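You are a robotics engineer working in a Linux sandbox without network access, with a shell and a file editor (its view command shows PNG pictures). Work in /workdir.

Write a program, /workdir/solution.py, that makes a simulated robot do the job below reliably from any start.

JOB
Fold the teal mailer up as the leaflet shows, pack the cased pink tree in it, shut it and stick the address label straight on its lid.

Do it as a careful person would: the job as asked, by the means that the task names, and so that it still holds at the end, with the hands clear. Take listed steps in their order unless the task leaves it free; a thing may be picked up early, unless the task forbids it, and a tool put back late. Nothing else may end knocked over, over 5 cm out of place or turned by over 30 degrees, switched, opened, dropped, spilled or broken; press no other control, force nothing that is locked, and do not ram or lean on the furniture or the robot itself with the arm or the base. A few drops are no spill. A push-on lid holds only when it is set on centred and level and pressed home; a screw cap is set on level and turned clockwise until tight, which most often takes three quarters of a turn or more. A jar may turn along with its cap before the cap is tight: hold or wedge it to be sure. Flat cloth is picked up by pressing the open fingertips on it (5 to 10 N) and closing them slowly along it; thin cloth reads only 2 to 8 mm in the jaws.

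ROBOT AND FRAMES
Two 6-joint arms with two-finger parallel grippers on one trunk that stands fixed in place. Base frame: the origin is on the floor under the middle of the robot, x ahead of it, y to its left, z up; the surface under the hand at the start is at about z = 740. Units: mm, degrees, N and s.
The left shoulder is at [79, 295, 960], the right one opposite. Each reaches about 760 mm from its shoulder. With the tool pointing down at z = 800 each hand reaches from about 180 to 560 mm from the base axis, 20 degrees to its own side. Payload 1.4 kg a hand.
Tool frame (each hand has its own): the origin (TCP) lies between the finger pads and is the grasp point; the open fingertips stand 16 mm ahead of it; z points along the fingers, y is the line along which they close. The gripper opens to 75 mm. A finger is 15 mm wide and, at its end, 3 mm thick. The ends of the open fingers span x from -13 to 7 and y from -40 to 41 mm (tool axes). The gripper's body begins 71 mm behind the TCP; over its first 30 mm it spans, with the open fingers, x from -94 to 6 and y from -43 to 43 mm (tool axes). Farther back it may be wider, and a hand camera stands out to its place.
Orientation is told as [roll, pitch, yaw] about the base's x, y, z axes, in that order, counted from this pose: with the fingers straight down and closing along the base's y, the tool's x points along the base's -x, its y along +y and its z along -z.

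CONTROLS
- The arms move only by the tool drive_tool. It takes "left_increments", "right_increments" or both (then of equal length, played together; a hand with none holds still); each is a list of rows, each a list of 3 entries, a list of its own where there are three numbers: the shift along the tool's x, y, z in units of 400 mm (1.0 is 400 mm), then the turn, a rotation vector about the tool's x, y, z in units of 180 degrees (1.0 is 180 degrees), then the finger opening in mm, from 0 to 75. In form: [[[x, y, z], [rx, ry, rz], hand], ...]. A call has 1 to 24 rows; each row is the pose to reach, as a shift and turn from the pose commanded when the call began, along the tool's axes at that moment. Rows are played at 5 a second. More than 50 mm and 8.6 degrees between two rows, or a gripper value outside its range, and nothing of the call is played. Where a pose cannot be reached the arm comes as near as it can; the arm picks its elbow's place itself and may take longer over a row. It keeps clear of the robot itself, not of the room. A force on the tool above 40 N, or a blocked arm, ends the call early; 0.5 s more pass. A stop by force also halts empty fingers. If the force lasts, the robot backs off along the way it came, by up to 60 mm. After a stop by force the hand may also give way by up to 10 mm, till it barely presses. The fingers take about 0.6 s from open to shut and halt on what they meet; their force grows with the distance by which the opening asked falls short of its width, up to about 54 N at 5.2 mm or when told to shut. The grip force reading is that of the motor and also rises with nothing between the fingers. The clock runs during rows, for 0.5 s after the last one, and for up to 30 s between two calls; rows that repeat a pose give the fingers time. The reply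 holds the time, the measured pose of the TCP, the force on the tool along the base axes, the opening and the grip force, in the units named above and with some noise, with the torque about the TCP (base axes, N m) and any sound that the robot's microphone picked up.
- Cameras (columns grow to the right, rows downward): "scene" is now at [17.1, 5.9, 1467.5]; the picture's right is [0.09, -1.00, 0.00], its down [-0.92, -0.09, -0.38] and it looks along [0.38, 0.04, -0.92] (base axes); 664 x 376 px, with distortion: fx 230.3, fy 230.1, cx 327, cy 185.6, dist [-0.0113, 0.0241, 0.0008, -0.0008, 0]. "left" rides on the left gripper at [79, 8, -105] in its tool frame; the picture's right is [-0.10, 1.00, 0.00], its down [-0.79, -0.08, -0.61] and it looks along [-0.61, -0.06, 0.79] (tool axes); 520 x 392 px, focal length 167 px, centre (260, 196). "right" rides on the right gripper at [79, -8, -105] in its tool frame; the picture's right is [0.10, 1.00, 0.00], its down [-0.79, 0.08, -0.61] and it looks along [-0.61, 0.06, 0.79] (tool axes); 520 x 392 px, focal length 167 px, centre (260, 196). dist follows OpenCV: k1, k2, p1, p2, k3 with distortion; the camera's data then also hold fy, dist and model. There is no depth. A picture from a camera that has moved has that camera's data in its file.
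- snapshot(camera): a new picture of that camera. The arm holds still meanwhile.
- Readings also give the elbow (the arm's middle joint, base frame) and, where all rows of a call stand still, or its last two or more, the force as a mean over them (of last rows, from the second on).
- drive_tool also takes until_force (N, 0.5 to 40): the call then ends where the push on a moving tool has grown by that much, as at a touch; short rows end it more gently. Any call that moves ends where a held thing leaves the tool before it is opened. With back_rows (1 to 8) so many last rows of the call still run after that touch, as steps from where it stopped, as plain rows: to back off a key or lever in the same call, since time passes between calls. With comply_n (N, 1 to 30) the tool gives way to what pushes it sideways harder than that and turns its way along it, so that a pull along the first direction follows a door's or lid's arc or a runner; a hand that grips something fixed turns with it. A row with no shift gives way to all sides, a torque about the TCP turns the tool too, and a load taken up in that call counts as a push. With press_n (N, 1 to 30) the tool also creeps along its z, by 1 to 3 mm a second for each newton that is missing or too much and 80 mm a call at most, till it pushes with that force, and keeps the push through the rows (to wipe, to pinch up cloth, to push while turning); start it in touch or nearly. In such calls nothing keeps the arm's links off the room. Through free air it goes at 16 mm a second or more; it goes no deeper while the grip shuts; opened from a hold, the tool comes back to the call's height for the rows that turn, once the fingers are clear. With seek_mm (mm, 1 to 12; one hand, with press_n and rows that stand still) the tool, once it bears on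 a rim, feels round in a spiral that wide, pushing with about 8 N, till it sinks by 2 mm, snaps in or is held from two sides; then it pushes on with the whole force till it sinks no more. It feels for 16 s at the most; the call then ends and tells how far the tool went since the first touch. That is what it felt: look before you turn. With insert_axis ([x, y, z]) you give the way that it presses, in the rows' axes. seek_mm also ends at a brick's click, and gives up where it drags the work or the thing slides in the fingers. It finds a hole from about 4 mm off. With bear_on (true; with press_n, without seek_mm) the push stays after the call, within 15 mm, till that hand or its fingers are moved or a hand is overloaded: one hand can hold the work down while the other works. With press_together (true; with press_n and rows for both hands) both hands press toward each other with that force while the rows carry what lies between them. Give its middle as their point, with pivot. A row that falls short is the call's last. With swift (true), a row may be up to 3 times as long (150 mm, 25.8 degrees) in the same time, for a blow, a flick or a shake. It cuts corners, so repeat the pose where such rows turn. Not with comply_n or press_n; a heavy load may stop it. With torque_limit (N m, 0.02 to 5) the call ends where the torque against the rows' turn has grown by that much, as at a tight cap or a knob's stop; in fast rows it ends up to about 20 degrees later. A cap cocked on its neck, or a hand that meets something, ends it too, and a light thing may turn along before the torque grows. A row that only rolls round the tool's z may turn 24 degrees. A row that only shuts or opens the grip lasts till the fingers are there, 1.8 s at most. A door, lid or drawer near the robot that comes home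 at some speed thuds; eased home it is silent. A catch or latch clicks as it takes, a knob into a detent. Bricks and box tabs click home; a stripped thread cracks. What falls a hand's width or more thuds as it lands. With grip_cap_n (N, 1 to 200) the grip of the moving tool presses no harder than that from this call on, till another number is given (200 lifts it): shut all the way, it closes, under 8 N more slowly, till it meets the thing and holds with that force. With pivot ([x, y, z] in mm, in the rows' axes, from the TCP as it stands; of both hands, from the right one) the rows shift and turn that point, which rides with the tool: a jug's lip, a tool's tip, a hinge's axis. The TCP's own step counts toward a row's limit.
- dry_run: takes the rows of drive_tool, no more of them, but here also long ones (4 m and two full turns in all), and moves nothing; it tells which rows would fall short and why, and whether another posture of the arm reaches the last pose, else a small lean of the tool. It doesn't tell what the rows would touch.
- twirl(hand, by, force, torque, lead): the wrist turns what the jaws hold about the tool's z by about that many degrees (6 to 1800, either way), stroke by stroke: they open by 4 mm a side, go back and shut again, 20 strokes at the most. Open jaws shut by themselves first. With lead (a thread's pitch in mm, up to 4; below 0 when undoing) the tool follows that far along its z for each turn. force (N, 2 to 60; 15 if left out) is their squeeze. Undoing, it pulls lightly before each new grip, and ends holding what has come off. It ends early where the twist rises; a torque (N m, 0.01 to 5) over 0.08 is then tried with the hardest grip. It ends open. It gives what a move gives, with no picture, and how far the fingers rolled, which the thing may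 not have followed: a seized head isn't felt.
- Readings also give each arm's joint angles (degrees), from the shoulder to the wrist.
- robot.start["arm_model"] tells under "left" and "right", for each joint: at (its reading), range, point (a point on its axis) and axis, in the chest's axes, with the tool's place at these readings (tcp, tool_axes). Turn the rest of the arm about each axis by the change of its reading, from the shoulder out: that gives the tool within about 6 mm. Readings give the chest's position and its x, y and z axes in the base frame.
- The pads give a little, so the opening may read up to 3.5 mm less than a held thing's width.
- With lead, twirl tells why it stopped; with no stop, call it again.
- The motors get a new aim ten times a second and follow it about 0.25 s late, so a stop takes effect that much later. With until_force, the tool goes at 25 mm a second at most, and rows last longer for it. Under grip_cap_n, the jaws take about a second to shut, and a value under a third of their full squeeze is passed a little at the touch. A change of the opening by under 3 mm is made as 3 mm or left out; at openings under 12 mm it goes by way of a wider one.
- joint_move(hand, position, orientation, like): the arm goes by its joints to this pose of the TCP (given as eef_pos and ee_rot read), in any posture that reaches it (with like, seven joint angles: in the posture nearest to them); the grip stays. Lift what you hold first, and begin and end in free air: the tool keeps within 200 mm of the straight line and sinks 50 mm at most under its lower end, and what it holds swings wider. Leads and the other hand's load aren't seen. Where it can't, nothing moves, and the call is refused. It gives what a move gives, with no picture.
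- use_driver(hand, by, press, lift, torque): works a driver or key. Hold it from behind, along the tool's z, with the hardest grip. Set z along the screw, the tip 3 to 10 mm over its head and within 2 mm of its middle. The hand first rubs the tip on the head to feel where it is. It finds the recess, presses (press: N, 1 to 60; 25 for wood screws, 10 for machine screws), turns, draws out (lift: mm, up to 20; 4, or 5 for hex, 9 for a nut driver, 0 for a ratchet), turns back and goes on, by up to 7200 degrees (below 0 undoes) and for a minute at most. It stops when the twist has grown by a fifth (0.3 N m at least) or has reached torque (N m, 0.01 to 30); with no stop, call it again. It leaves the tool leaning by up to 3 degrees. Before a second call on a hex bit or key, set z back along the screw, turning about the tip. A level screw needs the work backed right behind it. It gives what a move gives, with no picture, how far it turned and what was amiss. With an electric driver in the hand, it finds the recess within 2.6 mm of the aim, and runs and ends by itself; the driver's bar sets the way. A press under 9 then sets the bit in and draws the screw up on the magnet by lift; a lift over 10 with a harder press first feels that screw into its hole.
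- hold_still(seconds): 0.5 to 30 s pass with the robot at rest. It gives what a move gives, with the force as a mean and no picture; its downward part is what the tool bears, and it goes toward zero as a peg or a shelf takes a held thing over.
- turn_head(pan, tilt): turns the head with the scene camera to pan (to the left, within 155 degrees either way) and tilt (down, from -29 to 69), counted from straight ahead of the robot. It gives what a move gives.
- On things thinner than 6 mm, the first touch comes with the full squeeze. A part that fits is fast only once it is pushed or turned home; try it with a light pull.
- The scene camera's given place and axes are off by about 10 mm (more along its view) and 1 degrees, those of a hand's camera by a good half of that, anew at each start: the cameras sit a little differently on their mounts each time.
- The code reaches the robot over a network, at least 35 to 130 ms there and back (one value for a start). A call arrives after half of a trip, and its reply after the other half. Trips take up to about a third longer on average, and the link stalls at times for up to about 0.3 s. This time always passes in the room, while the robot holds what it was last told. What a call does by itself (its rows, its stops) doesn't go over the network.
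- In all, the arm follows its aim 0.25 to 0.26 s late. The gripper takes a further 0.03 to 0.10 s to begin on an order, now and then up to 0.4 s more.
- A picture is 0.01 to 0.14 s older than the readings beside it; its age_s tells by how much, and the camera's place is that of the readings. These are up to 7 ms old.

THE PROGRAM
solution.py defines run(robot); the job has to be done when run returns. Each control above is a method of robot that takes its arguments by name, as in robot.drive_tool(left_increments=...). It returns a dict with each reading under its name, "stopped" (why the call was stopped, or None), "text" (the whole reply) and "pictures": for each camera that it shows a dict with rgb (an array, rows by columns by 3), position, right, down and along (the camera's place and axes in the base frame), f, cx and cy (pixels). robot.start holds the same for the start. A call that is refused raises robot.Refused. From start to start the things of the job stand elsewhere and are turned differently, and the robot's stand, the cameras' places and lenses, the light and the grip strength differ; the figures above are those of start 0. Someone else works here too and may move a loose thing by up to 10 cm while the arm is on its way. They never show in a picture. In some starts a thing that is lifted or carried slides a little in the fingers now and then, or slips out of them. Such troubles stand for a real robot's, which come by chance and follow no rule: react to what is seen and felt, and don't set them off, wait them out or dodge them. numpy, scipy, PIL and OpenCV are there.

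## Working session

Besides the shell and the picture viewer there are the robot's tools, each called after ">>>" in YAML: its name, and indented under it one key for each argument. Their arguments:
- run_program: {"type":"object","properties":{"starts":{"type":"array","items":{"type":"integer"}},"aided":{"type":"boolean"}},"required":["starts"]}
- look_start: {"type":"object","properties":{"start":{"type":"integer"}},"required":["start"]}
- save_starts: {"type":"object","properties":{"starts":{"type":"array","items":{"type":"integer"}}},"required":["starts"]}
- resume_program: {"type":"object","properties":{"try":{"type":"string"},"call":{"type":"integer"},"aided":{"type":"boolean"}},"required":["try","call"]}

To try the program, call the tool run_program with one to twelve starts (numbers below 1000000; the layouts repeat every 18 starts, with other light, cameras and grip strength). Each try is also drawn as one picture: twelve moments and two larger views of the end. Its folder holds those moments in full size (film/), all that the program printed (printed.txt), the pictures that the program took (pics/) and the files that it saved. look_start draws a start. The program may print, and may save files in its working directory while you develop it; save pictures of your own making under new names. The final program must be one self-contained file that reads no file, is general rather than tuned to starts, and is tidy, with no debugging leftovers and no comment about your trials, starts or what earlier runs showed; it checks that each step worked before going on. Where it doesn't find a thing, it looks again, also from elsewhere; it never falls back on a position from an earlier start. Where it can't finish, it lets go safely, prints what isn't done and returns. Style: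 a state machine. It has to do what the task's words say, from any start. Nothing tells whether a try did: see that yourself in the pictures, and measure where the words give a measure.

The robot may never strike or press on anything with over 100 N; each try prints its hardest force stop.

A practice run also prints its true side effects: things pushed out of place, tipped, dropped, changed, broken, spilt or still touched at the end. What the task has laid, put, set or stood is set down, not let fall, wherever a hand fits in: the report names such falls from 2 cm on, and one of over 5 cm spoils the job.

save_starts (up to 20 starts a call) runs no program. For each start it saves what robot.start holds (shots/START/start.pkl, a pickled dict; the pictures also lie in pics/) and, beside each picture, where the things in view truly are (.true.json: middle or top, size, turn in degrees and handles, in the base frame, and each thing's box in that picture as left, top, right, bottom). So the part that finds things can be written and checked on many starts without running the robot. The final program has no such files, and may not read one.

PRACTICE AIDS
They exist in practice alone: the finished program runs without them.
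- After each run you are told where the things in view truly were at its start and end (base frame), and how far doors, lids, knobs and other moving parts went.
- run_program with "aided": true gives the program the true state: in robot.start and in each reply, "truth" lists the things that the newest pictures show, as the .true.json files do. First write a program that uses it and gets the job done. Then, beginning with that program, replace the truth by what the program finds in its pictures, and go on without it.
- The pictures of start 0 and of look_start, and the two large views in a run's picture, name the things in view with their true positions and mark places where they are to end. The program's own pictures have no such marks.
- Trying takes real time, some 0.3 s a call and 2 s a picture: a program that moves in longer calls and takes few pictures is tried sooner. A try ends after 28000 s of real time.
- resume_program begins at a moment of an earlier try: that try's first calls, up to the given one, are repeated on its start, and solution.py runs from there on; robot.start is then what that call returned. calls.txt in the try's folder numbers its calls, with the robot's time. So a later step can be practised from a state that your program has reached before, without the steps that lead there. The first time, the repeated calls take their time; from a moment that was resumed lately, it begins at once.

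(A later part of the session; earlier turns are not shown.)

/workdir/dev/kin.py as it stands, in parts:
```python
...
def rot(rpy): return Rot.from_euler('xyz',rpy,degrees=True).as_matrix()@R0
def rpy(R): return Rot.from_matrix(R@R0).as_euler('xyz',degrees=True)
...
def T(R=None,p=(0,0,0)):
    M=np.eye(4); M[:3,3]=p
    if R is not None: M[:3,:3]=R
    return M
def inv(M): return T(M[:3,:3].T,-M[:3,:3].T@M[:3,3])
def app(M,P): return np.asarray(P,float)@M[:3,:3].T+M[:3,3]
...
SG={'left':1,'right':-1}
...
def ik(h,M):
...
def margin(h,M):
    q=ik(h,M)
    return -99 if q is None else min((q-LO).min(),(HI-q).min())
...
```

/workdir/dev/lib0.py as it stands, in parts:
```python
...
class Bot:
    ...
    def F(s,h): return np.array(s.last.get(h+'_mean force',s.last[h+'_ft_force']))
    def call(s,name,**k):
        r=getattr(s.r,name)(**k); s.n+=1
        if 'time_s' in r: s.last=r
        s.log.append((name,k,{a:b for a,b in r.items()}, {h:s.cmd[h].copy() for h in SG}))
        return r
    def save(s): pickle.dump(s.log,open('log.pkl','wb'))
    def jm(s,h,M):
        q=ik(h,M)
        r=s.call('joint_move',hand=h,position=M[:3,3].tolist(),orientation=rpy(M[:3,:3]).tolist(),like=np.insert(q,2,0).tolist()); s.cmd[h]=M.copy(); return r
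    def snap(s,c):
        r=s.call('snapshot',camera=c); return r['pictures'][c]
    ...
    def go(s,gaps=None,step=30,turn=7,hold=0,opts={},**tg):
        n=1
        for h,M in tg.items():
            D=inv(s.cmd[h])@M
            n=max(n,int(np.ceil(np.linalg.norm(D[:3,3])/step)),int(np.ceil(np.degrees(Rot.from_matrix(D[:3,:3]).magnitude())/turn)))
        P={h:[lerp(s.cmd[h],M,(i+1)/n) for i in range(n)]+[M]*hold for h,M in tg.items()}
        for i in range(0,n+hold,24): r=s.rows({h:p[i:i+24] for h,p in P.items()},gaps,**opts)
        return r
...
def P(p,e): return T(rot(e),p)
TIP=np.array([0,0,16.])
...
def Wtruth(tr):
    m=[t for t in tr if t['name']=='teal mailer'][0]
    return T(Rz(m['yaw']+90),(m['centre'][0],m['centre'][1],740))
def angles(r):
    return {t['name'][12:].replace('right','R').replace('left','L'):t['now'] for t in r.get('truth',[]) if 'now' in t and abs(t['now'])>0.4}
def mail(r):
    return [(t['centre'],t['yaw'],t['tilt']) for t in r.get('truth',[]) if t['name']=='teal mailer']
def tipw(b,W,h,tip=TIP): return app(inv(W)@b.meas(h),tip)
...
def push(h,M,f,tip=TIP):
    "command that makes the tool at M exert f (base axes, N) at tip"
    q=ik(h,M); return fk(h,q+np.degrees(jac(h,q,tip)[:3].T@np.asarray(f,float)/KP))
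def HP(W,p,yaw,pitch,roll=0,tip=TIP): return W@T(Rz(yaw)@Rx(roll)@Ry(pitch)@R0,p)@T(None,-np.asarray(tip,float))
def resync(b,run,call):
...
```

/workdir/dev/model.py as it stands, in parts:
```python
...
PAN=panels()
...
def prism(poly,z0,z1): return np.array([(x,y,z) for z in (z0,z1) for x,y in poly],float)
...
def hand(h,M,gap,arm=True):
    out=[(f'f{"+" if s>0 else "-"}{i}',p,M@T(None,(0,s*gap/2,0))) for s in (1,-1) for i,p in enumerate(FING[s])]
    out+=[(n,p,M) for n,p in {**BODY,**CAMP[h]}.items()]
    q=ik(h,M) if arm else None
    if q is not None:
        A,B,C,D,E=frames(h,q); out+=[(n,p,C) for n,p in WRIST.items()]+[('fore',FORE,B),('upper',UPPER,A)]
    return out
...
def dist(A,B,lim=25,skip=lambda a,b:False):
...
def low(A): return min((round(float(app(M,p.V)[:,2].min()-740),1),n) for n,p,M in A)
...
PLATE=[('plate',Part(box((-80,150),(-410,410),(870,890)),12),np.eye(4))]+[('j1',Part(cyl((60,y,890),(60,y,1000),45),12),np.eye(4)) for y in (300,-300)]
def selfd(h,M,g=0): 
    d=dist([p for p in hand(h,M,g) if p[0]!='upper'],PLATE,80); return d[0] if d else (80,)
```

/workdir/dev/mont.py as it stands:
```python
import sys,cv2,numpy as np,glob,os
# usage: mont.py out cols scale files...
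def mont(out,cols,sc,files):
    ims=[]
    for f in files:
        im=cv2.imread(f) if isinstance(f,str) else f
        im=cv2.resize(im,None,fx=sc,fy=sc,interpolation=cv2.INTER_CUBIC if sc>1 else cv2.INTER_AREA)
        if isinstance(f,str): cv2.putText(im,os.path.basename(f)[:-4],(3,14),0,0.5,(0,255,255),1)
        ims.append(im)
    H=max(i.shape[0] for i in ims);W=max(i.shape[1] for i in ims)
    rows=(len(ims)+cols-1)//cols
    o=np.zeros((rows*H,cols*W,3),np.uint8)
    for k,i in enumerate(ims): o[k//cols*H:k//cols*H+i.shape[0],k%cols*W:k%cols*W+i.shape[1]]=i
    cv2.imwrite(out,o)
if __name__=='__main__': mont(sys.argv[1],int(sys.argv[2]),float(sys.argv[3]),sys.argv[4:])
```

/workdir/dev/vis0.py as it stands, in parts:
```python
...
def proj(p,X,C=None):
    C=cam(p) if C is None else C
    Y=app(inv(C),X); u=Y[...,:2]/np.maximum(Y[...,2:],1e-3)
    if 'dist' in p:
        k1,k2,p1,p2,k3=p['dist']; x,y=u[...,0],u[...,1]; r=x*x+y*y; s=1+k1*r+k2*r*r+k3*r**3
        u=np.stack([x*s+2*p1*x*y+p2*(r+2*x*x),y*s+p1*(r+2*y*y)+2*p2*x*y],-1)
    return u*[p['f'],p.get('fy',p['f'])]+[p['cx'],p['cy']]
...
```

>>> resume_program:
  try: "017_start6"
  call: 20
  aided: true

```text
start 6: the program ran to its end; ended at 91 s after 29 calls; force stops 0; side effects: post box is still touched; post box front is still touched; picture: runs/019_start6/film.png
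truly, at the start (base frame, mm): teal mailer middle [447.0, -77.0, 741.0], turned -94.0 degrees; cased pink tree middle [443.0, 235.0, 760.0], turned 163.0 degrees; teal mailer inside top [451.0, -77.0, 743.0], turned -94.0 degrees; address label middle [593.0, -402.0, 815.0], turned -106.0 degrees; orange carnelian tree middle [421.0, 385.0, 772.0], turned -90.0 degrees; purple amethyst tree middle [501.0, 385.0, 772.0], turned -90.0 degrees; stepped side middle [533.0, 499.0, 850.0], turned -90.0 degrees; stepped side middle [533.0, 451.0, 850.0], turned -90.0 degrees; yellow citrine tree middle [456.0, 325.0, 772.0], turned -90.0 degrees; slotted block middle [534.0, 475.0, 750.0], turned -90.0 degrees; blue sodalite tree middle [536.0, 325.0, 772.0], turned -90.0 degrees; green aventurine tree middle [586.0, 385.0, 772.0], turned -90.0 degrees; walnut stand base middle [533.0, 650.0, 749.0], turned -90.0 degrees; red garnet tree middle [621.0, 325.0, 772.0], turned -90.0 degrees; teal mailer right inner wall middle [434.0, -258.0, 741.0], turned to 0.0 degrees (shut 90.0, open 0.0); teal mailer right front ear middle [352.0, -181.0, 741.0], turned to -0.0 degrees (shut 90.0, open 0.0)
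truly, at the end (base frame, mm): teal mailer middle [439.0, -82.0, 741.0], turned -84.0 degrees; cased pink tree middle [443.0, 235.0, 760.0], turned 163.0 degrees; teal mailer inside top [443.0, -82.0, 743.0], turned -84.0 degrees; address label middle [593.0, -402.0, 815.0], turned -106.0 degrees; teal mailer front wall middle [365.0, -90.0, 766.0], turned to 58.4 degrees (shut 90.0, open 0.0); teal mailer back wall middle [527.0, -73.0, 742.0], turned to 0.0 degrees (shut 90.0, open 0.0); teal mailer right front ear middle [378.0, -201.0, 765.0], turned to 0.0 degrees (shut 90.0, open 0.0); teal mailer left outer wall middle [426.0, 34.0, 742.0], turned to 0.1 degrees (shut 90.0, open 0.0); teal mailer left back ear middle [513.0, 38.0, 742.0], turned to 0.1 degrees (shut 90.0, open 0.0); teal mailer left wall top middle [423.0, 67.0, 742.0], turned to -0.0 degrees (shut 90.0, open 0.0); teal mailer left front ear middle [354.0, 20.0, 765.0], turned to 0.0 degrees (shut 90.0, open 0.0); teal mailer right outer wall middle [452.0, -199.0, 742.0], turned to 0.0 degrees (shut 90.0, open 0.0); teal mailer lid middle [612.0, -63.0, 742.0], turned to -0.0 degrees (shut 90.0, open 0.0); teal mailer right back ear middle [537.0, -183.0, 742.0], turned to 0.1 degrees (shut 90.0, open 0.0); teal mailer left inner wall middle [419.0, 98.0, 742.0], turned to -0.0 degrees (shut 90.0, open 0.0); teal mailer left lid wing middle [603.0, 35.0, 742.0], turned to 0.0 degrees (shut 90.0, open 0.0)
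truly, parts that move: teal mailer right inner wall turns from 90 (shut) to 0 (open) degrees: 0 at the start, 0 to 0 on the way, 0 at the end; teal mailer right front ear turns from 90 (shut) to 0 (open) degrees: -0 at the start, -0 to -0 on the way, 0 at the end; teal mailer back wall turns from 90 (shut) to 0 (open) degrees: 0 at the start, 0 to 0 on the way, 0 at the end; teal mailer front wall turns from 90 (shut) to 0 (open) degrees: 8.9 at the start, 5.3 to 88.2 on the way, 58.4 at the end; teal mailer left outer wall turns from 90 (shut) to 0 (open) degrees: 0 at the start, 0 to 0.1 on the way, 0.1 at the end; teal mailer left back ear turns from 90 (shut) to 0 (open) degrees: 0 at the start, 0 to 0.1 on the way, 0.1 at the end; teal mailer left wall top turns from 90 (shut) to 0 (open) degrees: -0 at the start, -0 to -0 on the way, -0 at the end; teal mailer left front ear turns from 90 (shut) to 0 (open) degrees: 0 at the start, 0 to 0 on the way, 0 at the end
all', 8.9)] [426.0, -79.0] (-91.0, 0)
23  [-112.2  -45.5  -11.3] F [-2.7 -0.3  1.3] [('front wall', 5.3)] [426.0, -79.0] (-91.0, 0)
24 back10 [-110.6  -46.2   -3.2] F [-2.3  1.1 -2. ] [('front wall', 12.9)] [426.0, -79.0] (-91.0, 0)
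25 back20 [-107.4  -46.8    5.4] F [-3.5 -0.7 -0.2] [('front wall', 21.5)] [426.0, -79.0] (-91.0, 0)
26 back30 [-104.1  -48.1   11.4] F [-3.9  2.8 -8.4] [('front wall', 26.8)] [427.0, -79.0] (-91.0, 0)
27 back40 [-97.1 -48.6  22.2] F [-2.8  0.8 -4.1] [('front wall', 38.8)] [427.0, -79.0] (-91.0, 0)
28 back50 [-93.9 -48.5  25.3] F [-5.5 -0.9 -2. ] [('front wall', 43.1)] [427.0, -79.0] (-91.0, 0)
29 back50 [-91.1 -48.4  28.1] F [-5.5 -1.2 -1.9] [('front wall', 46.6)] [427.0, -79.0] (-91.0, 0)
30 back35 [-96.5 -48.2  21.7] F [-9.3 -4.3  7.4] [('front wall', 38.4)] [427.0, -79.0] (-91.0, 0)
31 back20 [-104.5  -48.     7.3] F [-5.3 -3.   5.1] [('front wall', 22.6)] [427.0, -79.0] (-91.0, 0)
32 back60 [-88.1 -48.2  29.2] F [-9.2 -3.2  2.8] [('front wall', 47.5)] [427.0, -79.0] (-91.0, 0)
33 back70 [-68.4 -45.6  41.8] F [-4.9 -2.  -2.1] [('front wall', 71.1)] [427.0, -79.0] (-91.0, 0)
34 back80 [-65.6 -45.2  41.9] F [-3.2 -0.8 -3.9] [('front wall', 75.6)] [427.0, -79.0] (-91.0, 0)
35 back90 [-62.5 -42.7  45.6] F [-3.8 -1.8 -1.8] [('front wall', 81.4)] [427.0, -80.0] (-91.0, 0)
36 back90 [-61.4 -42.6  45.6] F [-3.7 -2.2 -0.5] [('front wall', 82.8)] [427.0, -80.0] (-91.0, 0)
37 back60 [-66.2 -37.8  44.2] F [-1.2 -0.6 -0.7] [('front wall', 78.3)] [427.0, -80.0] (-91.0, 0)
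38 back45 [-81.2 -38.1  36.4] F [-1.4  0.2 -0.6] [('front wall', 62.2)] [427.0, -80.0] (-91.0, 0)
39 back100 [-62.5 -40.3  40.7] F [-5.6  0.3  1.4] [('front wall', 82.6)] [427.0, -80.0] (-91.0, 0)
40 back110 [-60.1 -45.6  33.1] F [-2.6 -0.1  1.3] [('front wall', 83.5)] [427.0, -80.0] (-91.0, 0)
41 back120 [-58.5 -48.   28.1] F [-6.8  0.5  1.4] [('front wall', 83.3)] [427.0, -80.0] (-91.0, 0)
42 back130 [-41.9 -56.4  24.3] F [-6.4 -0.5 -0.6] [('front wall', 76.1)] [439.0, -82.0] (-84.0, 0)
43 back130 [-41.3 -56.1  24.9] F [-6.1 -2.3 -0.6] [('front wall', 76.3)] [439.0, -82.0] (-84.0, 0)
46 back100 [-41.  -40.3  50.1] F [-3.8 -0.7 -0.8] [('front wall', 88.2)] [439.0, -82.0] (-84.0, 0)
47 back80 [-47.7 -34.8  58.8] F [-2.2  0.1 -1.2] [('front wall', 83.8)] [439.0, -82.0] (-84.0, 0)
48 back60 [-70.8 -39.4  44. ] F [-0.2 -0.1  0.7] [('front wall', 59.3)] [439.0, -82.0] (-84.0, 0)
49 wait [-72.1 -34.8  47. ] F [-0.7 -0.3  1. ] [('front wall', 58.4)] [439.0, -82.0] (-84.0, 0)
```

```bash
cd /workdir; cat > solution.py <<'E'
import sys; sys.path.insert(0,'/workdir/dev')
from lib0 import *
from model import *
def run(robot):
    b=Bot(robot); resync(b,'019_start6',36); W=Wtruth(b.log[-1][2]['truth']); Wr=W[:3,:3]
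    def st(tag,h='right',tip=TIP):
        r=b.log[-1][2]; print(b.n,tag,tipw(b,W,h,tip),'F',Wr.T@b.F(h),list(angles(r).values()),mail(r)[0][0][:2],mail(r)[0][1])
    tip=[6,0,16]
    Rr=lambda x,z,ro,y=-45:HP(W,[x,y,z],85,-35,-ro,tip)
    def mv(x,z,f=(0,0,0),ro=20,tag='',q=0):
        b.go(right=push('right',Rr(x,z,ro),Wr@f,tip),hold=1,step=10,turn=5)
        if not q: st(tag,tip=tip)
    def back(th,Ft=0,r=44,ro=20,q=0):
        c,s=np.cos(np.radians(th)),np.sin(np.radians(th))
        mv(-59-r*c-3*s,r*s-3*c,[Ft*s,0,Ft*c],ro,f'back{th}',q)
    def off(a):
        back(a,q=1); mv(-125,25,tag='OFF')
    off(50)
    back(60,q=1);back(75,4,q=1); back(90,6); b.call('hold_still',seconds=30); st('wait'); back(70,q=1); off(50)
    back(60,q=1);back(75,3,q=1); back(90,5,q=1); back(105,6); back(120,6); back(135,6); back(150,6)
    back(120,q=1); back(90,q=1); off(70)
    b.call('hold_still',seconds=30); st('wait')
    b.save()
E
```

```text
(no output)
```

>>> resume_program:
  try: "019_start6"
  call: 36
  aided: true

```text
start 6: the program ran to its end; ended at 145 s after 21 calls; force stops 0; side effects: post box is still touched; picture: runs/020_start6/film.png
truly, at the start (base frame, mm): teal mailer middle [447.0, -77.0, 741.0], turned -94.0 degrees; cased pink tree middle [443.0, 235.0, 760.0], turned 163.0 degrees; teal mailer inside top [451.0, -77.0, 743.0], turned -94.0 degrees; address label middle [593.0, -402.0, 815.0], turned -106.0 degrees; orange carnelian tree middle [421.0, 385.0, 772.0], turned -90.0 degrees; purple amethyst tree middle [501.0, 385.0, 772.0], turned -90.0 degrees; stepped side middle [533.0, 499.0, 850.0], turned -90.0 degrees; stepped side middle [533.0, 451.0, 850.0], turned -90.0 degrees; yellow citrine tree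 middle [456.0, 325.0, 772.0], turned -90.0 degrees; slotted block middle [534.0, 475.0, 750.0], turned -90.0 degrees; blue sodalite tree middle [536.0, 325.0, 772.0], turned -90.0 degrees; green aventurine tree middle [586.0, 385.0, 772.0], turned -90.0 degrees; walnut stand base middle [533.0, 650.0, 749.0], turned -90.0 degrees; red garnet tree middle [621.0, 325.0, 772.0], turned -90.0 degrees; teal mailer right inner wall middle [434.0, -258.0, 741.0], turned to 0.0 degrees (shut 90.0, open 0.0); teal mailer right front ear middle [352.0, -181.0, 741.0], turned to -0.0 degrees (shut 90.0, open 0.0)
truly, at the end (base frame, mm): teal mailer middle [428.0, -80.0, 741.0], turned -91.0 degrees; cased pink tree middle [443.0, 235.0, 760.0], turned 163.0 degrees; teal mailer inside top [432.0, -80.0, 743.0], turned -91.0 degrees; address label middle [593.0, -402.0, 815.0], turned -106.0 degrees; teal mailer back wall middle [516.0, -81.0, 741.0], turned to 0.0 degrees (shut 90.0, open 0.0); teal mailer right front ear middle [360.0, -191.0, 768.0], turned to -1.2 degrees (shut 90.0, open 0.0); teal mailer front wall middle [361.0, -80.0, 769.0], turned to 74.6 degrees (shut 90.0, open 0.0); teal mailer left outer wall middle [429.0, 37.0, 742.0], turned to 0.0 degrees (shut 90.0, open 0.0); teal mailer left back ear middle [515.0, 30.0, 742.0], turned to 0.0 degrees (shut 90.0, open 0.0); teal mailer left wall top middle [429.0, 70.0, 742.0], turned to -0.0 degrees (shut 90.0, open 0.0); teal mailer left front ear middle [362.0, 31.0, 768.0], turned to -1.2 degrees (shut 90.0, open 0.0); teal mailer right outer wall middle [427.0, -198.0, 742.0], turned to 0.0 degrees (shut 90.0, open 0.0); teal mailer lid middle [602.0, -82.0, 741.0], turned to -0.0 degrees (shut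 90.0, open 0.0); teal mailer right back ear middle [513.0, -192.0, 742.0], turned to 0.1 degrees (shut 90.0, open 0.0); teal mailer left inner wall middle [429.0, 102.0, 742.0], turned to -0.0 degrees (shut 90.0, open 0.0); teal mailer left lid wing middle [604.0, 17.0, 742.0], turned to 0.0 degrees (shut 90.0, open 0.0)
truly, parts that move: teal mailer right inner wall turns from 90 (shut) to 0 (open) degrees: 0 at the start, 0 to 0 on the way, -0 at the end; teal mailer right front ear turns from 90 (shut) to 0 (open) degrees: -0 at the start, -13.1 to -0 on the way, -1.2 at the end; teal mailer back wall turns from 90 (shut) to 0 (open) degrees: 0 at the start, 0 to 0 on the way, 0 at the end; teal mailer front wall turns from 90 (shut) to 0 (open) degrees: 8.9 at the start, 5.3 to 141.4 on the way, 74.6 at the end; teal mailer left outer wall turns from 90 (shut) to 0 (open) degrees: 0 at the start, 0 to 0 on the way, 0 at the end; teal mailer left back ear turns from 90 (shut) to 0 (open) degrees: 0 at the start, 0 to 0 on the way, 0 at the end; teal mailer left wall top turns from 90 (shut) to 0 (open) degrees: -0 at the start, -0 to -0 on the way, -0 at the end; teal mailer left front ear turns from 90 (shut) to 0 (open) degrees: 0 at the start, -13.1 to 0 on the way, -1.2 at the end
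38 OFF [-126.3  -47.    23.2] F [ 0.9 -0.1 -0.7] [43.1] [427.0, -80.0] -91.0
41 back90 [-62.1 -47.1  46. ] F [-4.9 -0.4 -1. ] [83.3] [427.0, -80.0] -91.0
42 wait [-62.1 -42.5  49.3] F [-4.6 -0.1 -0.4] [83.8] [427.0, -80.0] -91.0
45 OFF [-125.7  -45.4   22.2] F [ 1.3  0.4 -1. ] [48.2] [427.0, -80.0] -91.0
49 back105 [-52.  -47.   43.9] F [-4.8  0.7  1.2] [97.5] [427.0, -80.0] -91.0
50 back120 [-40.5 -47.   40.2] F [-5.  -0.6  3.1] [116.1] [427.0, -80.0] -91.0
51 back135 [-31.8 -46.3  32.3] F [-4.1 -0.3  4.4] [134.7, -0.9, -0.9] [427.0, -80.0] -91.0
52 back150 [-28.9 -46.1  27.8] F [-7.9 -3.7 13.4] [-13.1, 141.4, -13.1] [427.0, -80.0] -91.0
56 OFF [-125.5  -44.7   24. ] F [ 1.7 -0.7 -0.8] [-1.2, 74.6, -1.2] [428.0, -80.0] -91.0
57 wait [-126.4  -39.7   27.2] F [ 0.8  0.1 -0.6] [-1.2, 74.6, -1.2] [428.0, -80.0] -91.0
```

```bash
cd /workdir; ls runs/019_start6/pics/*.png runs/020_start6/film; python3 dev/mont.py w/a.png 3 1.2 $(ls runs/019_start6/pics/*.png | tail -2) runs/020_start6/film/$(ls runs/020_start6/film | tail -1)
```

```text
runs/019_start6/pics/057_left.png
runs/019_start6/pics/058_right.png

runs/020_start6/film:
00_30s.png
01_36s.png
02_42s.png
03_48s.png
04_53s.png
05_58s.png
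06_94s.png
07_100s.png
08_106s.png
09_112s.png
10_145s.png
11_145s.png
```

View /workdir/w/a.png

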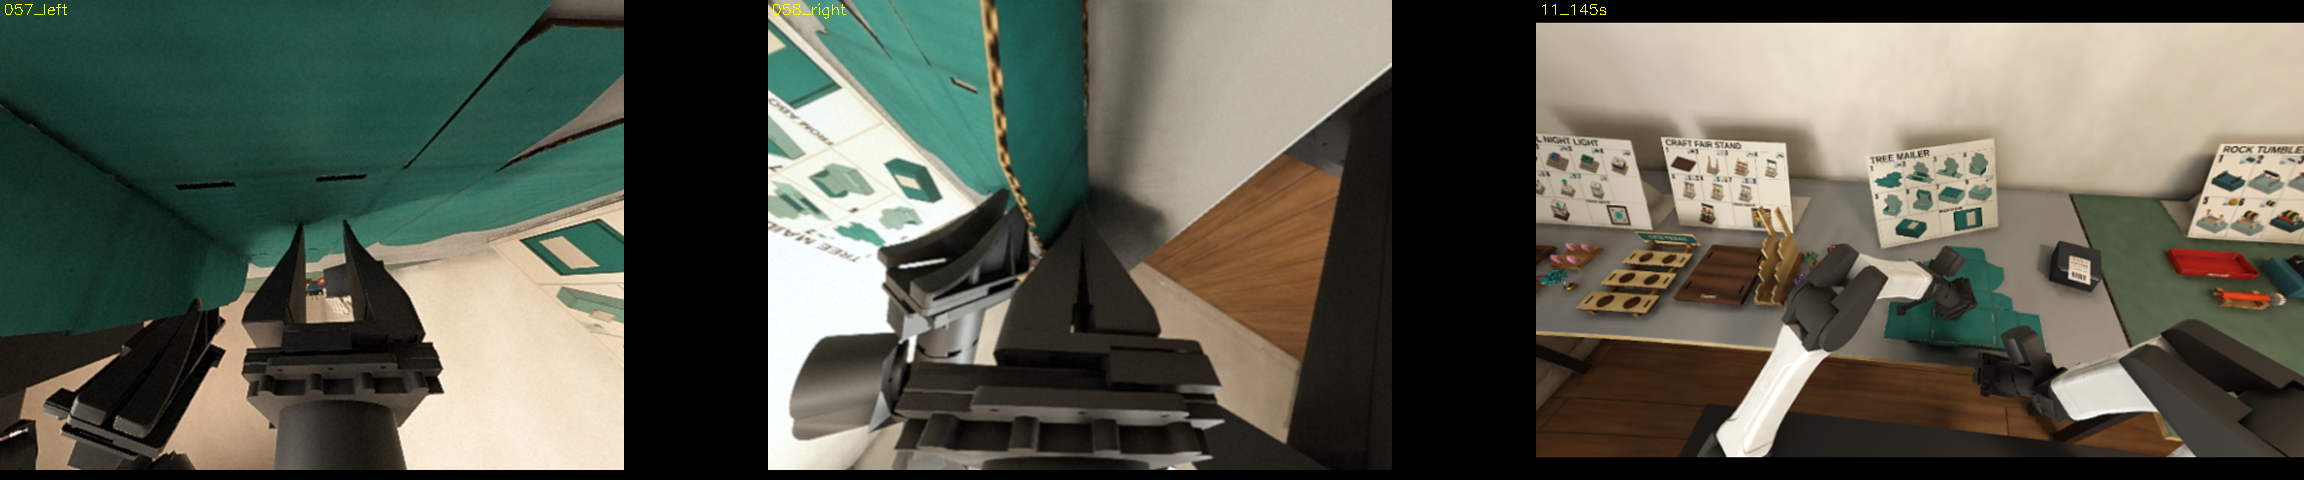

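```bash
cd /workdir; python3 - <<'E'
import pickle,json
S=set()
for i in range(18):
    t=json.load(open(f'shots/{i}/pics/000_scene.true.json'))['things']
    d=pickle.load(open(f'shots/{i}/start.pkl','rb'))
    for x in t:
        if x['name'] in('teal mailer','cased pink tree','address label'): S.add((x['name'],tuple(x['size'])))
    print(i,[round(d['pictures'][c]['f'],1) for c in('scene','left','right')],end='; ')
print(S, d['pictures']['left'].keys())
E
cat > solution.py <<'E'
import sys; sys.path.insert(0,'/workdir/dev')
from lib0 import *
from model import *
from vis0 import proj
def run(robot):
    b=Bot(robot); W=Wtruth(robot.start['truth']); rng=np.random.default_rng(int(W[0,3]))
    park={h:P([250,420*SG[h],1020],[0,0,0]) for h in SG}
    for h in SG: b.jm(h,park[h])
    b.snap('scene')
    pts=np.vstack([app(W,prism(v[3],0,0)) for v in PAN.values()])
    for h in SG:
        p=robot.start['pictures'][h]; Cm=inv(T(rot(robot.start[h+'_ee_rot']),robot.start[h+'_eef_pos']))@T(np.c_[p['right'],p['down'],p['along']],p['position'])
        b.jm(h,P([420,250*SG[h],1020],[0,-45,0]))
        for g in (75,40,0,75):
            b.go(**{h:b.cmd[h]},gaps={h:g},hold=3); b.snap(h)
        n=0
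        while n<20:
            M=HP(np.eye(4),[rng.uniform(250,520),W[1,3]+rng.uniform(-130,130),rng.uniform(830,900) if n<14 else 830],-45*SG[h]+rng.uniform(-110,110),rng.uniform(-45,25),rng.uniform(-35,35))
            if n>=14: M=T(None,(0,0,-85))@M
            if margin(h,M)<10 or selfd(h,M)[0]<20: continue
            u=proj(p,pts,M@Cm); ok=(u[:,0]>0)&(u[:,0]<520)&(u[:,1]>0)&(u[:,1]<190)
            if ok.mean()<(.5 if n<14 else .3): continue
            if n>=14:
                if np.abs(app(inv(W)@M,TIP)[:2]).max()>80 or low(hand(h,M,0)[6:])[0]<25: continue
                U=T(None,(0,0,90))@M
                if margin(h,U)<5: continue
                b.jm(h,U); b.go(**{h:T(None,(0,0,10))@M},gaps={h:0},hold=2); b.snap(h)
                M=T(None,(0,0,-3))@M
                for f in (6,20): b.go(**{h:push(h,M,[0,0,-f])},hold=3); b.snap(h)
                b.go(**{h:U})
            else:
                b.jm(h,M); b.call('hold_still',seconds=.5); b.snap(h)
            n+=1
        b.jm(h,park[h])
    b.save()
E
```

```text
0 [230.3, 167.2, 167.2]; 1 [287.0, 167.2, 167.2]; 2 [295.4, 167.2, 167.2]; 3 [314.1, 167.2, 167.2]; 4 [288.7, 167.2, 167.2]; 5 [317.3, 167.2, 167.2]; 6 [259.6, 167.2, 167.2]; 7 [286.8, 167.2, 167.2]; 8 [275.8, 167.2, 167.2]; 9 [246.1, 167.2, 167.2]; 10 [229.7, 167.2, 167.2]; 11 [293.9, 167.2, 167.2]; 12 [250.5, 167.2, 167.2]; 13 [268.3, 167.2, 167.2]; 14 [302.4, 167.2, 167.2]; 15 [254.6, 167.2, 167.2]; 16 [274.2, 167.2, 167.2]; 17 [240.7, 167.2, 167.2]; {('address label', (56.0, 86.0, 0.0)), ('teal mailer', (176.0, 118.0, 3.0)), ('cased pink tree', (100.0, 52.0, 41.0))} dict_keys(['position', 'right', 'down', 'along', 'f', 'cx', 'cy', 'age_s', 'rgb'])
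```

>>> run_program:
  starts: [8]
  aided: true

```text
start 8: the program crashed; ended at 47 s after 58 calls; force stops 0; side effects: post box front is still touched; picture: runs/021_start8/film.png
truly, at the start (base frame, mm): teal mailer middle [401.0, 14.0, 741.0], turned -96.0 degrees; cased pink tree middle [578.0, 191.0, 760.0], turned 142.0 degrees; teal mailer inside top [405.0, 14.0, 743.0], turned -96.0 degrees; address label middle [566.0, -280.0, 815.0], turned -73.0 degrees; orange carnelian tree middle [371.0, 485.0, 772.0], turned -90.0 degrees; yellow citrine tree middle [406.0, 425.0, 772.0], turned -90.0 degrees; purple amethyst tree middle [451.0, 485.0, 772.0], turned -90.0 degrees; blue sodalite tree middle [486.0, 425.0, 772.0], turned -90.0 degrees; stepped side middle [483.0, 551.0, 850.0], turned -90.0 degrees; stepped side middle [483.0, 599.0, 850.0], turned -90.0 degrees; slotted block middle [484.0, 575.0, 750.0], turned -90.0 degrees; green aventurine tree middle [536.0, 485.0, 772.0], turned -90.0 degrees; new roller middle [531.0, -750.0, 766.0], turned -90.0 degrees; roller cradle middle [531.0, -745.0, 752.0], turned -90.0 degrees; red garnet tree middle [571.0, 425.0, 772.0], turned -90.0 degrees; teal mailer left inner wall middle [421.0, 195.0, 741.0], turned to 0.0 degrees (shut 90.0, open 0.0)
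truly, at the end (base frame, mm): teal mailer middle [403.0, 13.0, 742.0], turned -96.0 degrees; cased pink tree middle [578.0, 191.0, 760.0], turned 142.0 degrees; teal mailer inside top [407.0, 12.0, 743.0], turned -96.0 degrees; address label middle [566.0, -280.0, 815.0], turned -73.0 degrees; teal mailer front wall middle [315.0, 22.0, 741.0], turned to 0.0 degrees (shut 90.0, open 0.0); teal mailer left front ear middle [328.0, 132.0, 742.0], turned to 0.0 degrees (shut 90.0, open 0.0); teal mailer right front ear middle [305.0, -89.0, 742.0], turned to 0.0 degrees (shut 90.0, open 0.0); teal mailer left outer wall middle [415.0, 130.0, 742.0], turned to 0.0 degrees (shut 90.0, open 0.0); teal mailer right outer wall middle [390.0, -104.0, 742.0], turned to 0.0 degrees (shut 90.0, open 0.0); teal mailer left wall top middle [418.0, 162.0, 742.0], turned to -0.0 degrees (shut 90.0, open 0.0); teal mailer back wall middle [490.0, 3.0, 742.0], turned to -0.0 degrees (shut 90.0, open 0.0); teal mailer right wall top middle [387.0, -136.0, 742.0], turned to -0.0 degrees (shut 90.0, open 0.0); teal mailer left inner wall middle [422.0, 193.0, 742.0], turned to -0.0 degrees (shut 90.0, open 0.0); teal mailer left back ear middle [500.0, 114.0, 742.0], turned to 0.0 degrees (shut 90.0, open 0.0); teal mailer right inner wall middle [383.0, -168.0, 742.0], turned to -0.0 degrees (shut 90.0, open 0.0); teal mailer right back ear middle [477.0, -107.0, 742.0], turned to 0.0 degrees (shut 90.0, open 0.0)
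truly, parts that move: teal mailer left inner wall turns from 90 (shut) to 0 (open) degrees: 0 at the start, 0 to 0 on the way, -0 at the end; teal mailer right inner wall turns from 90 (shut) to 0 (open) degrees: 0 at the start, 0 to 0 on the way, -0 at the end; teal mailer left front ear turns from 90 (shut) to 0 (open) degrees: -0 at the start, -0 to -0 on the way, 0 at the end; teal mailer left wall top turns from 90 (shut) to 0 (open) degrees: 0 at the start, 0 to 0 on the way, -0 at the end; teal mailer left outer wall turns from 90 (shut) to 0 (open) degrees: -0 at the start, -0 to -0 on the way, 0 at the end; teal mailer left back ear turns from 90 (shut) to 0 (open) degrees: 0 at the start, 0 to 0 on the way, 0 at the end; teal mailer left lid wing turns from 90 (shut) to 0 (open) degrees: 0 at the start, 0 to 0 on the way, 0 at the end; teal mailer front wall turns from 90 (shut) to 0 (open) degrees: 0 at the start, 0 to 0 on the way, 0 at the end
   !! left hand out of reach, approached as far as the arm can: row 2 (row 2: the arm would meet the robot's body; short by 15.0 mm and 2.0 degrees)
Traceback (most recent call last):
  File "solution.py", line 29, in run
    for f in (6,20): b.go(**{h:push(h,M,[0,0,-f])},hold=3); b.snap(h)
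                     ~~~~^^^^^^^^^^^^^^^^^^^^^^^^^^^^^^^^^
  File "/workdir/dev/lib0.py", line 44, in go
    for i in range(0,n+hold,24): r=s.rows({h:p[i:i+24] for h,p in P.items()},gaps,**opts)
                                   ~~~~~~^^^^^^^^^^^^^^^^^^^^^^^^^^^^^^^^^^^^^^^^^^^^^^^^
  File "/workdir/dev/lib0.py", line 36, in rows
    if 'out of reach' in l: s.save(); raise RuntimeError('short')
                                      ^^^^^^^^^^^^^^^^^^^^^^^^^^^
RuntimeError: short
```

```bash
cd /workdir; python3 - <<'E'
s=open('solution.py').read()
s=s.replace("if margin(h,U)<5: continue","V=push(h,M,[0,0,-22])\n                if margin(h,U)<5 or margin(h,V)<5 or selfd(h,V)[0]<15: continue")
open('solution.py','w').write(s)
E
cp solution.py dev/exp_calib.py
```

```text
(no output)
```

>>> run_program:
  starts: [8,10]
  aided: true

```text
start 8: the program crashed; ended at 47 s after 58 calls; force stops 0; side effects: post box front is still touched; picture: runs/022_start8/film.png
truly, at the start (base frame, mm): teal mailer middle [401.0, 14.0, 741.0], turned -96.0 degrees; cased pink tree middle [578.0, 191.0, 760.0], turned 142.0 degrees; teal mailer inside top [405.0, 14.0, 743.0], turned -96.0 degrees; address label middle [566.0, -280.0, 815.0], turned -73.0 degrees; orange carnelian tree middle [371.0, 485.0, 772.0], turned -90.0 degrees; yellow citrine tree middle [406.0, 425.0, 772.0], turned -90.0 degrees; purple amethyst tree middle [451.0, 485.0, 772.0], turned -90.0 degrees; blue sodalite tree middle [486.0, 425.0, 772.0], turned -90.0 degrees; stepped side middle [483.0, 551.0, 850.0], turned -90.0 degrees; stepped side middle [483.0, 599.0, 850.0], turned -90.0 degrees; slotted block middle [484.0, 575.0, 750.0], turned -90.0 degrees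; green aventurine tree middle [536.0, 485.0, 772.0], turned -90.0 degrees; new roller middle [531.0, -750.0, 766.0], turned -90.0 degrees; roller cradle middle [531.0, -745.0, 752.0], turned -90.0 degrees; red garnet tree middle [571.0, 425.0, 772.0], turned -90.0 degrees; teal mailer left inner wall middle [421.0, 195.0, 741.0], turned to 0.0 degrees (shut 90.0, open 0.0)
truly, at the end (base frame, mm): teal mailer middle [402.0, 13.0, 742.0], turned -96.0 degrees; cased pink tree middle [578.0, 191.0, 760.0], turned 142.0 degrees; teal mailer inside top [406.0, 13.0, 743.0], turned -96.0 degrees; address label middle [566.0, -280.0, 815.0], turned -73.0 degrees; teal mailer front wall middle [315.0, 22.0, 741.0], turned to 0.0 degrees (shut 90.0, open 0.0); teal mailer left front ear middle [328.0, 133.0, 742.0], turned to 0.0 degrees (shut 90.0, open 0.0); teal mailer right front ear middle [304.0, -88.0, 742.0], turned to 0.0 degrees (shut 90.0, open 0.0); teal mailer left outer wall middle [415.0, 130.0, 742.0], turned to 0.0 degrees (shut 90.0, open 0.0); teal mailer right outer wall middle [390.0, -104.0, 742.0], turned to 0.0 degrees (shut 90.0, open 0.0); teal mailer left wall top middle [418.0, 162.0, 742.0], turned to -0.0 degrees (shut 90.0, open 0.0); teal mailer back wall middle [490.0, 4.0, 742.0], turned to -0.0 degrees (shut 90.0, open 0.0); teal mailer right wall top middle [387.0, -136.0, 742.0], turned to -0.0 degrees (shut 90.0, open 0.0); teal mailer left inner wall middle [422.0, 194.0, 742.0], turned to -0.0 degrees (shut 90.0, open 0.0); teal mailer left back ear middle [500.0, 114.0, 742.0], turned to 0.0 degrees (shut 90.0, open 0.0); teal mailer right inner wall middle [383.0, -168.0, 742.0], turned to -0.0 degrees (shut 90.0, open 0.0);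 teal mailer right back ear middle [477.0, -107.0, 742.0], turned to 0.0 degrees (shut 90.0, open 0.0)
truly, parts that move: teal mailer left inner wall turns from 90 (shut) to 0 (open) degrees: 0 at the start, 0 to 0 on the way, -0 at the end; teal mailer right inner wall turns from 90 (shut) to 0 (open) degrees: 0 at the start, 0 to 0 on the way, -0 at the end; teal mailer left front ear turns from 90 (shut) to 0 (open) degrees: -0 at the start, -0 to -0 on the way, 0 at the end; teal mailer left wall top turns from 90 (shut) to 0 (open) degrees: 0 at the start, 0 to 0 on the way, -0 at the end; teal mailer left outer wall turns from 90 (shut) to 0 (open) degrees: -0 at the start, -0 to -0 on the way, 0 at the end; teal mailer left back ear turns from 90 (shut) to 0 (open) degrees: 0 at the start, 0 to 0 on the way, 0 at the end; teal mailer left lid wing turns from 90 (shut) to 0 (open) degrees: 0 at the start, 0 to 0 on the way, 0 at the end; teal mailer front wall turns from 90 (shut) to 0 (open) degrees: 0 at the start, 0 to 0 on the way, 0 at the end
   !! left hand out of reach, approached as far as the arm can: row 2 (row 2: the arm would meet the robot's body; short by 15.0 mm and 2.0 degrees)
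Traceback (most recent call last):
  File "solution.py", line 30, in run
    for f in (6,20): b.go(**{h:push(h,M,[0,0,-f])},hold=3); b.snap(h)
                     ~~~~^^^^^^^^^^^^^^^^^^^^^^^^^^^^^^^^^
  File "/workdir/dev/lib0.py", line 44, in go
    for i in range(0,n+hold,24): r=s.rows({h:p[i:i+24] for h,p in P.items()},gaps,**opts)
                                   ~~~~~~^^^^^^^^^^^^^^^^^^^^^^^^^^^^^^^^^^^^^^^^^^^^^^^^
  File "/workdir/dev/lib0.py", line 36, in rows
    if 'out of reach' in l: s.save(); raise RuntimeError('short')
                                      ^^^^^^^^^^^^^^^^^^^^^^^^^^^
RuntimeError: short

start 10: the program crashed; ended at 48 s after 56 calls; force stops 0; side effects: none; picture: runs/022_start10/film.png
truly, at the start (base frame, mm): teal mailer middle [387.0, -41.0, 741.0], turned -67.0 degrees; cased pink tree middle [461.0, 225.0, 760.0], turned -138.0 degrees; teal mailer inside top [391.0, -39.0, 743.0], turned -67.0 degrees; address label middle [425.0, -353.0, 815.0], turned -96.0 degrees; orange carnelian tree middle [271.0, 435.0, 772.0], turned -90.0 degrees; purple amethyst tree middle [351.0, 435.0, 772.0], turned -90.0 degrees; yellow citrine tree middle [306.0, 375.0, 772.0], turned -90.0 degrees; stepped side middle [383.0, 501.0, 850.0], turned -90.0 degrees; blue sodalite tree middle [386.0, 375.0, 772.0], turned -90.0 degrees; stepped side middle [383.0, 549.0, 850.0], turned -90.0 degrees; green aventurine tree middle [436.0, 435.0, 772.0], turned -90.0 degrees; slotted block middle [384.0, 525.0, 750.0], turned -90.0 degrees; red garnet tree middle [471.0, 375.0, 772.0], turned -90.0 degrees; walnut stand base middle [383.0, 700.0, 749.0], turned -90.0 degrees; label feeder middle [465.0, -358.0, 777.0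], turned -96.0 degrees; teal mailer left inner wall middle [315.0, 126.0, 741.0], turned to 0.0 degrees (shut 90.0, open 0.0)
truly, at the end (base frame, mm): teal mailer middle [387.0, -41.0, 741.0], turned -67.0 degrees; cased pink tree middle [461.0, 225.0, 760.0], turned -138.0 degrees; teal mailer inside top [391.0, -39.0, 743.0], turned -67.0 degrees; address label middle [425.0, -353.0, 815.0], turned -96.0 degrees; teal mailer left front ear middle [264.0, 27.0, 741.0], turned to -0.0 degrees (shut 90.0, open 0.0); teal mailer left outer wall middle [340.0, 67.0, 741.0], turned to -0.0 degrees (shut 90.0, open 0.0); teal mailer left wall top middle [328.0, 97.0, 741.0], turned to 0.0 degrees (shut 90.0, open 0.0); teal mailer front wall middle [307.0, -76.0, 741.0], turned to 0.0 degrees (shut 90.0, open 0.0); teal mailer left inner wall middle [315.0, 126.0, 741.0], turned to 0.0 degrees (shut 90.0, open 0.0); teal mailer left back ear middle [423.0, 96.0, 741.0], turned to 0.0 degrees (shut 90.0, open 0.0); teal mailer back wall middle [468.0, -5.0, 741.0], turned to -0.0 degrees (shut 90.0, open 0.0); teal mailer right front ear middle [352.0, -177.0, 741.0], turned to -0.0 degrees (shut 90.0, open 0.0); teal mailer right outer wall middle [434.0, -148.0, 741.0], turned to -0.0 degrees (shut 90.0, open 0.0); teal mailer left lid wing middle [509.0, 120.0, 741.0], turned to 0.0 degrees (shut 90.0, open 0.0); teal mailer right back ear middle [511.0, -108.0, 741.0], turned to 0.0 degrees (shut 90.0, open 0.0); teal mailer lid middle [547.0, 29.0, 741.0], turned to -0.0 degrees (shut 90.0, open 0.0)
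truly, parts that move: teal mailer left inner wall turns from 90 (shut) to 0 (open) degrees: 0 at the start, 0 to 0 on the way, 0 at the end; teal mailer right front ear turns from 90 (shut) to 0 (open) degrees: -0 at the start, -0 to -0 on the way, -0 at the end; teal mailer left back ear turns from 90 (shut) to 0 (open) degrees: 0 at the start, 0 to 0 on the way, 0 at the end; teal mailer left lid wing turns from 90 (shut) to 0 (open) degrees: 0 at the start, 0 to 0 on the way, 0 at the end; teal mailer left wall top turns from 90 (shut) to 0 (open) degrees: 0 at the start, 0 to 0 on the way, 0 at the end; teal mailer front wall turns from 90 (shut) to 0 (open) degrees: 0 at the start, 0 to 0 on the way, 0 at the end; teal mailer right outer wall turns from 90 (shut) to 0 (open) degrees: -0 at the start, -0 to -0 on the way, -0 at the end; teal mailer left front ear turns from 90 (shut) to 0 (open) degrees: -0 at the start, -0 to -0 on the way, -0 at the end
   !! left hand out of reach, approached as far as the arm can: row 2 (row 2: the arm would meet the robot's body; short by 29.0 mm and 0.0 degrees)
Traceback (most recent call last):
  File "solution.py", line 28, in run
    b.jm(h,U); b.go(**{h:T(None,(0,0,10))@M},gaps={h:0},hold=2); b.snap(h)
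               ~~~~^^^^^^^^^^^^^^^^^^^^^^^^^^^^^^^^^^^^^^^^^^^^
  File "/workdir/dev/lib0.py", line 44, in go
    for i in range(0,n+hold,24): r=s.rows({h:p[i:i+24] for h,p in P.items()},gaps,**opts)
                                   ~~~~~~^^^^^^^^^^^^^^^^^^^^^^^^^^^^^^^^^^^^^^^^^^^^^^^^
  File "/workdir/dev/lib0.py", line 36, in rows
    if 'out of reach' in l: s.save(); raise RuntimeError('short')
                                      ^^^^^^^^^^^^^^^^^^^^^^^^^^^
RuntimeError: short
```

```bash
cd /workdir/dev; python3 -c "
from lib0 import *
from model import *
for run in ('022_start8','022_start10'):
    L=pickle.load(open(f'../runs/{run}/log.pkl','rb')); n,k,r,c=L[-1]
    for x in k['left_increments'][:3]:
        M=c['left']@T(Rot.from_rotvec(np.array(x[1])*np.pi).as_matrix(),np.array(x[0])*400)
        print(M[:3,3],rpy(M[:3,:3]),ik('left',M),x[2],dist(hand('left',M,75),PLATE,60)[:3])
    print(r['left_eef_pos'],r['left_joint angles'],r['left_finger_gap'])
print(r['text'])
"
```

```text
[317.4  27.8 750. ] [-31.6 -22.8  27.4] [ 44.6  29.1 142.8 -29.3  98.7  62.5] 0.0 [(-37.6, 'upper', 'j1'), (36.9, 'upper', 'plate'), (42.1, 'cam', 'plate')]
[309.1  36.5 732.9] [-28.7 -22.2  26.1] [ 44.6  31.8 143.3 -29.8  98.8  62.2] 0.0 [(-37.3, 'upper', 'j1'), (34.7, 'upper', 'plate'), (38.2, 'j5', 'plate')]
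[309.1  36.5 732.9] [-28.7 -22.2  26.1] [ 44.6  31.8 143.3 -29.8  98.8  62.2] 0.0 [(-37.3, 'upper', 'j1'), (34.7, 'upper', 'plate'), (38.2, 'j5', 'plate')]
[321.7, 22.8, 756.4] [44.6, 28.6, 0.0, 142.9, -30.7, 98.6, 62.6] 0.0
[314.2  19.6 820.2] [-34.9 -25.4  28.4] [ 46.9  12.8 143.2 -17.  101.1  62.9] 0.0 [(-36.6, 'upper', 'j1'), (5.3, 'cam', 'plate'), (20.3, 'stalk', 'plate')]
[314.2  19.6 793.5] [-34.9 -25.4  28.4] [ 46.9  19.1 144.5 -24.6 101.1  62.9] 0.0 [(-38.0, 'upper', 'j1'), (17.2, 'cam', 'plate'), (28.4, 'stalk', 'plate')]
[314.2  19.6 766.9] [-34.9 -25.4  28.4] [ 46.9  26.  145.1 -32.  101.1  62.9] 0.0 [(-36.7, 'upper', 'j1'), (34.2, 'cam', 'plate'), (38.9, 'j5', 'plate')]
[314.3, 20.5, 823.3] [46.7, 12.1, 0.0, 142.9, -15.8, 101.1, 62.8] 0.0
time_s: 47.5
left_eef_pos: [314.3, 20.5, 823.3]
left_ee_rot: [-34.7, -25.3, 28.3]
left_ft_force: [-0.5, 0.2, 0.9]
left_wrist_torque: [0.05, 0.02, 0.02]
left_finger_gap: 0.0
left_grasp_force: 36.6
left_joint angles: [46.7, 12.1, 0.0, 142.9, -15.8, 101.1, 62.8]
left_elbow: [111.9, 245.0, 1217.9]
left hand out of reach, approached as far as the arm can: row 2 (row 2: the arm would meet the robot's body; short by 29.0 mm and 0.0 degrees)
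right_eef_pos: [250.9, -420.2, 1019.6]
right_ee_rot: [-0.1, -0.1, 0.0]
right_ft_force: [0.2, -0.5, -0.3]
right_wrist_torque: [0.01, 0.0, -0.02]
right_finger_gap: 75.0
right_grasp_force: 0.0
right_joint angles: [-27.1, -1.3, 0.0, 96.9, 84.4, 90.1, -27.0]
right_elbow: [71.8, -306.0, 1224.1]
left joints allow a turn about the tool's z of: [0.0, -50.0]
chest position: [-0.1, -0.0, 960.0]
chest axes: [[1.0, 0.0, 0.0], [0.0, 1.0, 0.0], [0.0, 0.0, 1.0]]
head pan, tilt: [-3.3, 62.0]
```

```bash
cd /workdir; cat > solution.py <<'E'
import sys; sys.path.insert(0,'/workdir/dev')
from lib0 import *
from model import *
def run(robot):
    b=Bot(robot); rng=np.random.default_rng(1); h='left'; out=[]
    b.jm('right',P([250,-420,1020],[0,0,0])); b.jm(h,P([400,100,850],[0,-15,-30]))
    while len(out)<260:
        y=rng.uniform(-120,300); z=rng.uniform(725,860); e=(-45+rng.uniform(-110,110),rng.uniform(-50,45),rng.uniform(-50,50))
        f=lambda x:HP(np.eye(4),[x,y,z],*e)
        xs=[x for x in range(460,100,-20) if margin(h,f(x))>3]
        if len(xs)<6 or xs[0]-xs[-1]!=20*(len(xs)-1): continue
        if selfd(h,f(xs[0]))[0]<45 or selfd(h,f(xs[-1]))[0]>5: continue
        rows=[]
        for x in xs:
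            D=inv(b.cmd[h])@f(x); rows.append([(D[:3,3]/400).tolist(),(Rot.from_matrix(D[:3,:3]).as_rotvec()/np.pi).tolist(),75.])
        r=robot.dry_run(left_increments=rows); out.append((xs,y,z,e,r['text']))
        if len(out)<3: print(xs,r['text'][:900])
    pickle.dump(out,open('dry.pkl','wb'))
E
```

```text
(no output)
```

>>> run_program:
  starts: [8]
  aided: true

```text
start 8: the program ran to its end; ended at 23 s after 262 calls; force stops 0; side effects: none; picture: runs/023_start8/film.png
truly, at the start (base frame, mm): teal mailer middle [401.0, 14.0, 741.0], turned -96.0 degrees; cased pink tree middle [578.0, 191.0, 760.0], turned 142.0 degrees; teal mailer inside top [405.0, 14.0, 743.0], turned -96.0 degrees; address label middle [566.0, -280.0, 815.0], turned -73.0 degrees; orange carnelian tree middle [371.0, 485.0, 772.0], turned -90.0 degrees; yellow citrine tree middle [406.0, 425.0, 772.0], turned -90.0 degrees; purple amethyst tree middle [451.0, 485.0, 772.0], turned -90.0 degrees; blue sodalite tree middle [486.0, 425.0, 772.0], turned -90.0 degrees; stepped side middle [483.0, 551.0, 850.0], turned -90.0 degrees; stepped side middle [483.0, 599.0, 850.0], turned -90.0 degrees; slotted block middle [484.0, 575.0, 750.0], turned -90.0 degrees; green aventurine tree middle [536.0, 485.0, 772.0], turned -90.0 degrees; new roller middle [531.0, -750.0, 766.0], turned -90.0 degrees; roller cradle middle [531.0, -745.0, 752.0], turned -90.0 degrees; red garnet tree middle [571.0, 425.0, 772.0], turned -90.0 degrees; teal mailer left inner wall middle [421.0, 195.0, 741.0], turned to 0.0 degrees (shut 90.0, open 0.0)
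truly, at the end (base frame, mm): teal mailer middle [401.0, 14.0, 741.0], turned -96.0 degrees; cased pink tree middle [578.0, 191.0, 760.0], turned 142.0 degrees; teal mailer inside top [405.0, 14.0, 743.0], turned -96.0 degrees; address label middle [566.0, -280.0, 815.0], turned -73.0 degrees; teal mailer left outer wall middle [414.0, 131.0, 741.0], turned to -0.0 degrees (shut 90.0, open 0.0); teal mailer left wall top middle [417.0, 163.0, 741.0], turned to 0.0 degrees (shut 90.0, open 0.0); teal mailer left front ear middle [327.0, 134.0, 741.0], turned to -0.0 degrees (shut 90.0, open 0.0); teal mailer left inner wall middle [421.0, 195.0, 741.0], turned to 0.0 degrees (shut 90.0, open 0.0); teal mailer left back ear middle [499.0, 115.0, 741.0], turned to 0.0 degrees (shut 90.0, open 0.0); teal mailer front wall middle [314.0, 24.0, 741.0], turned to 0.0 degrees (shut 90.0, open 0.0); teal mailer back wall middle [489.0, 5.0, 741.0], turned to -0.0 degrees (shut 90.0, open 0.0); teal mailer left lid wing middle [586.0, 93.0, 741.0], turned to 0.0 degrees (shut 90.0, open 0.0); teal mailer right outer wall middle [388.0, -103.0, 741.0], turned to -0.0 degrees (shut 90.0, open 0.0); teal mailer lid middle [575.0, -5.0, 741.0], turned to -0.0 degrees (shut 90.0, open 0.0); teal mailer right front ear middle [303.0, -87.0, 741.0], turned to -0.0 degrees (shut 90.0, open 0.0); teal mailer right back ear middle [475.0, -106.0, 741.0], turned to 0.0 degrees (shut 90.0, open 0.0)
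truly, parts that move: teal mailer left inner wall turns from 90 (shut) to 0 (open) degrees: 0 at the start, 0 to 0 on the way, 0 at the end; teal mailer right inner wall turns from 90 (shut) to 0 (open) degrees: 0 at the start, 0 to 0 on the way, 0 at the end; teal mailer left front ear turns from 90 (shut) to 0 (open) degrees: -0 at the start, -0 to -0 on the way, -0 at the end; teal mailer left outer wall turns from 90 (shut) to 0 (open) degrees: -0 at the start, -0 to -0 on the way, -0 at the end; teal mailer left wall top turns from 90 (shut) to 0 (open) degrees: 0 at the start, 0 to 0 on the way, 0 at the end; teal mailer left back ear turns from 90 (shut) to 0 (open) degrees: 0 at the start, 0 to 0 on the way, 0 at the end; teal mailer front wall turns from 90 (shut) to 0 (open) degrees: 0 at the start, 0 to 0 on the way, 0 at the end; teal mailer back wall turns from 90 (shut) to 0 (open) degrees: -0 at the start, -0 to -0 on the way, -0 at the end
[260, 240, 220, 200, 180, 160, 140, 120] left hand would fall short: row 7, 8 (row 7: the arm would meet the robot's body; short by 4.0 mm and 0.0 degrees; no clear posture reaches the last pose from here)
[380, 360, 340, 320, 300, 280, 260, 240, 220, 200, 180, 160, 140, 120] left hand would fall short: row 10, 11, 12, 13, 14 (row 10: the arm would meet the robot's body; short by 4.0 mm and 0.0 degrees; no clear posture reaches the last pose from here)
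```

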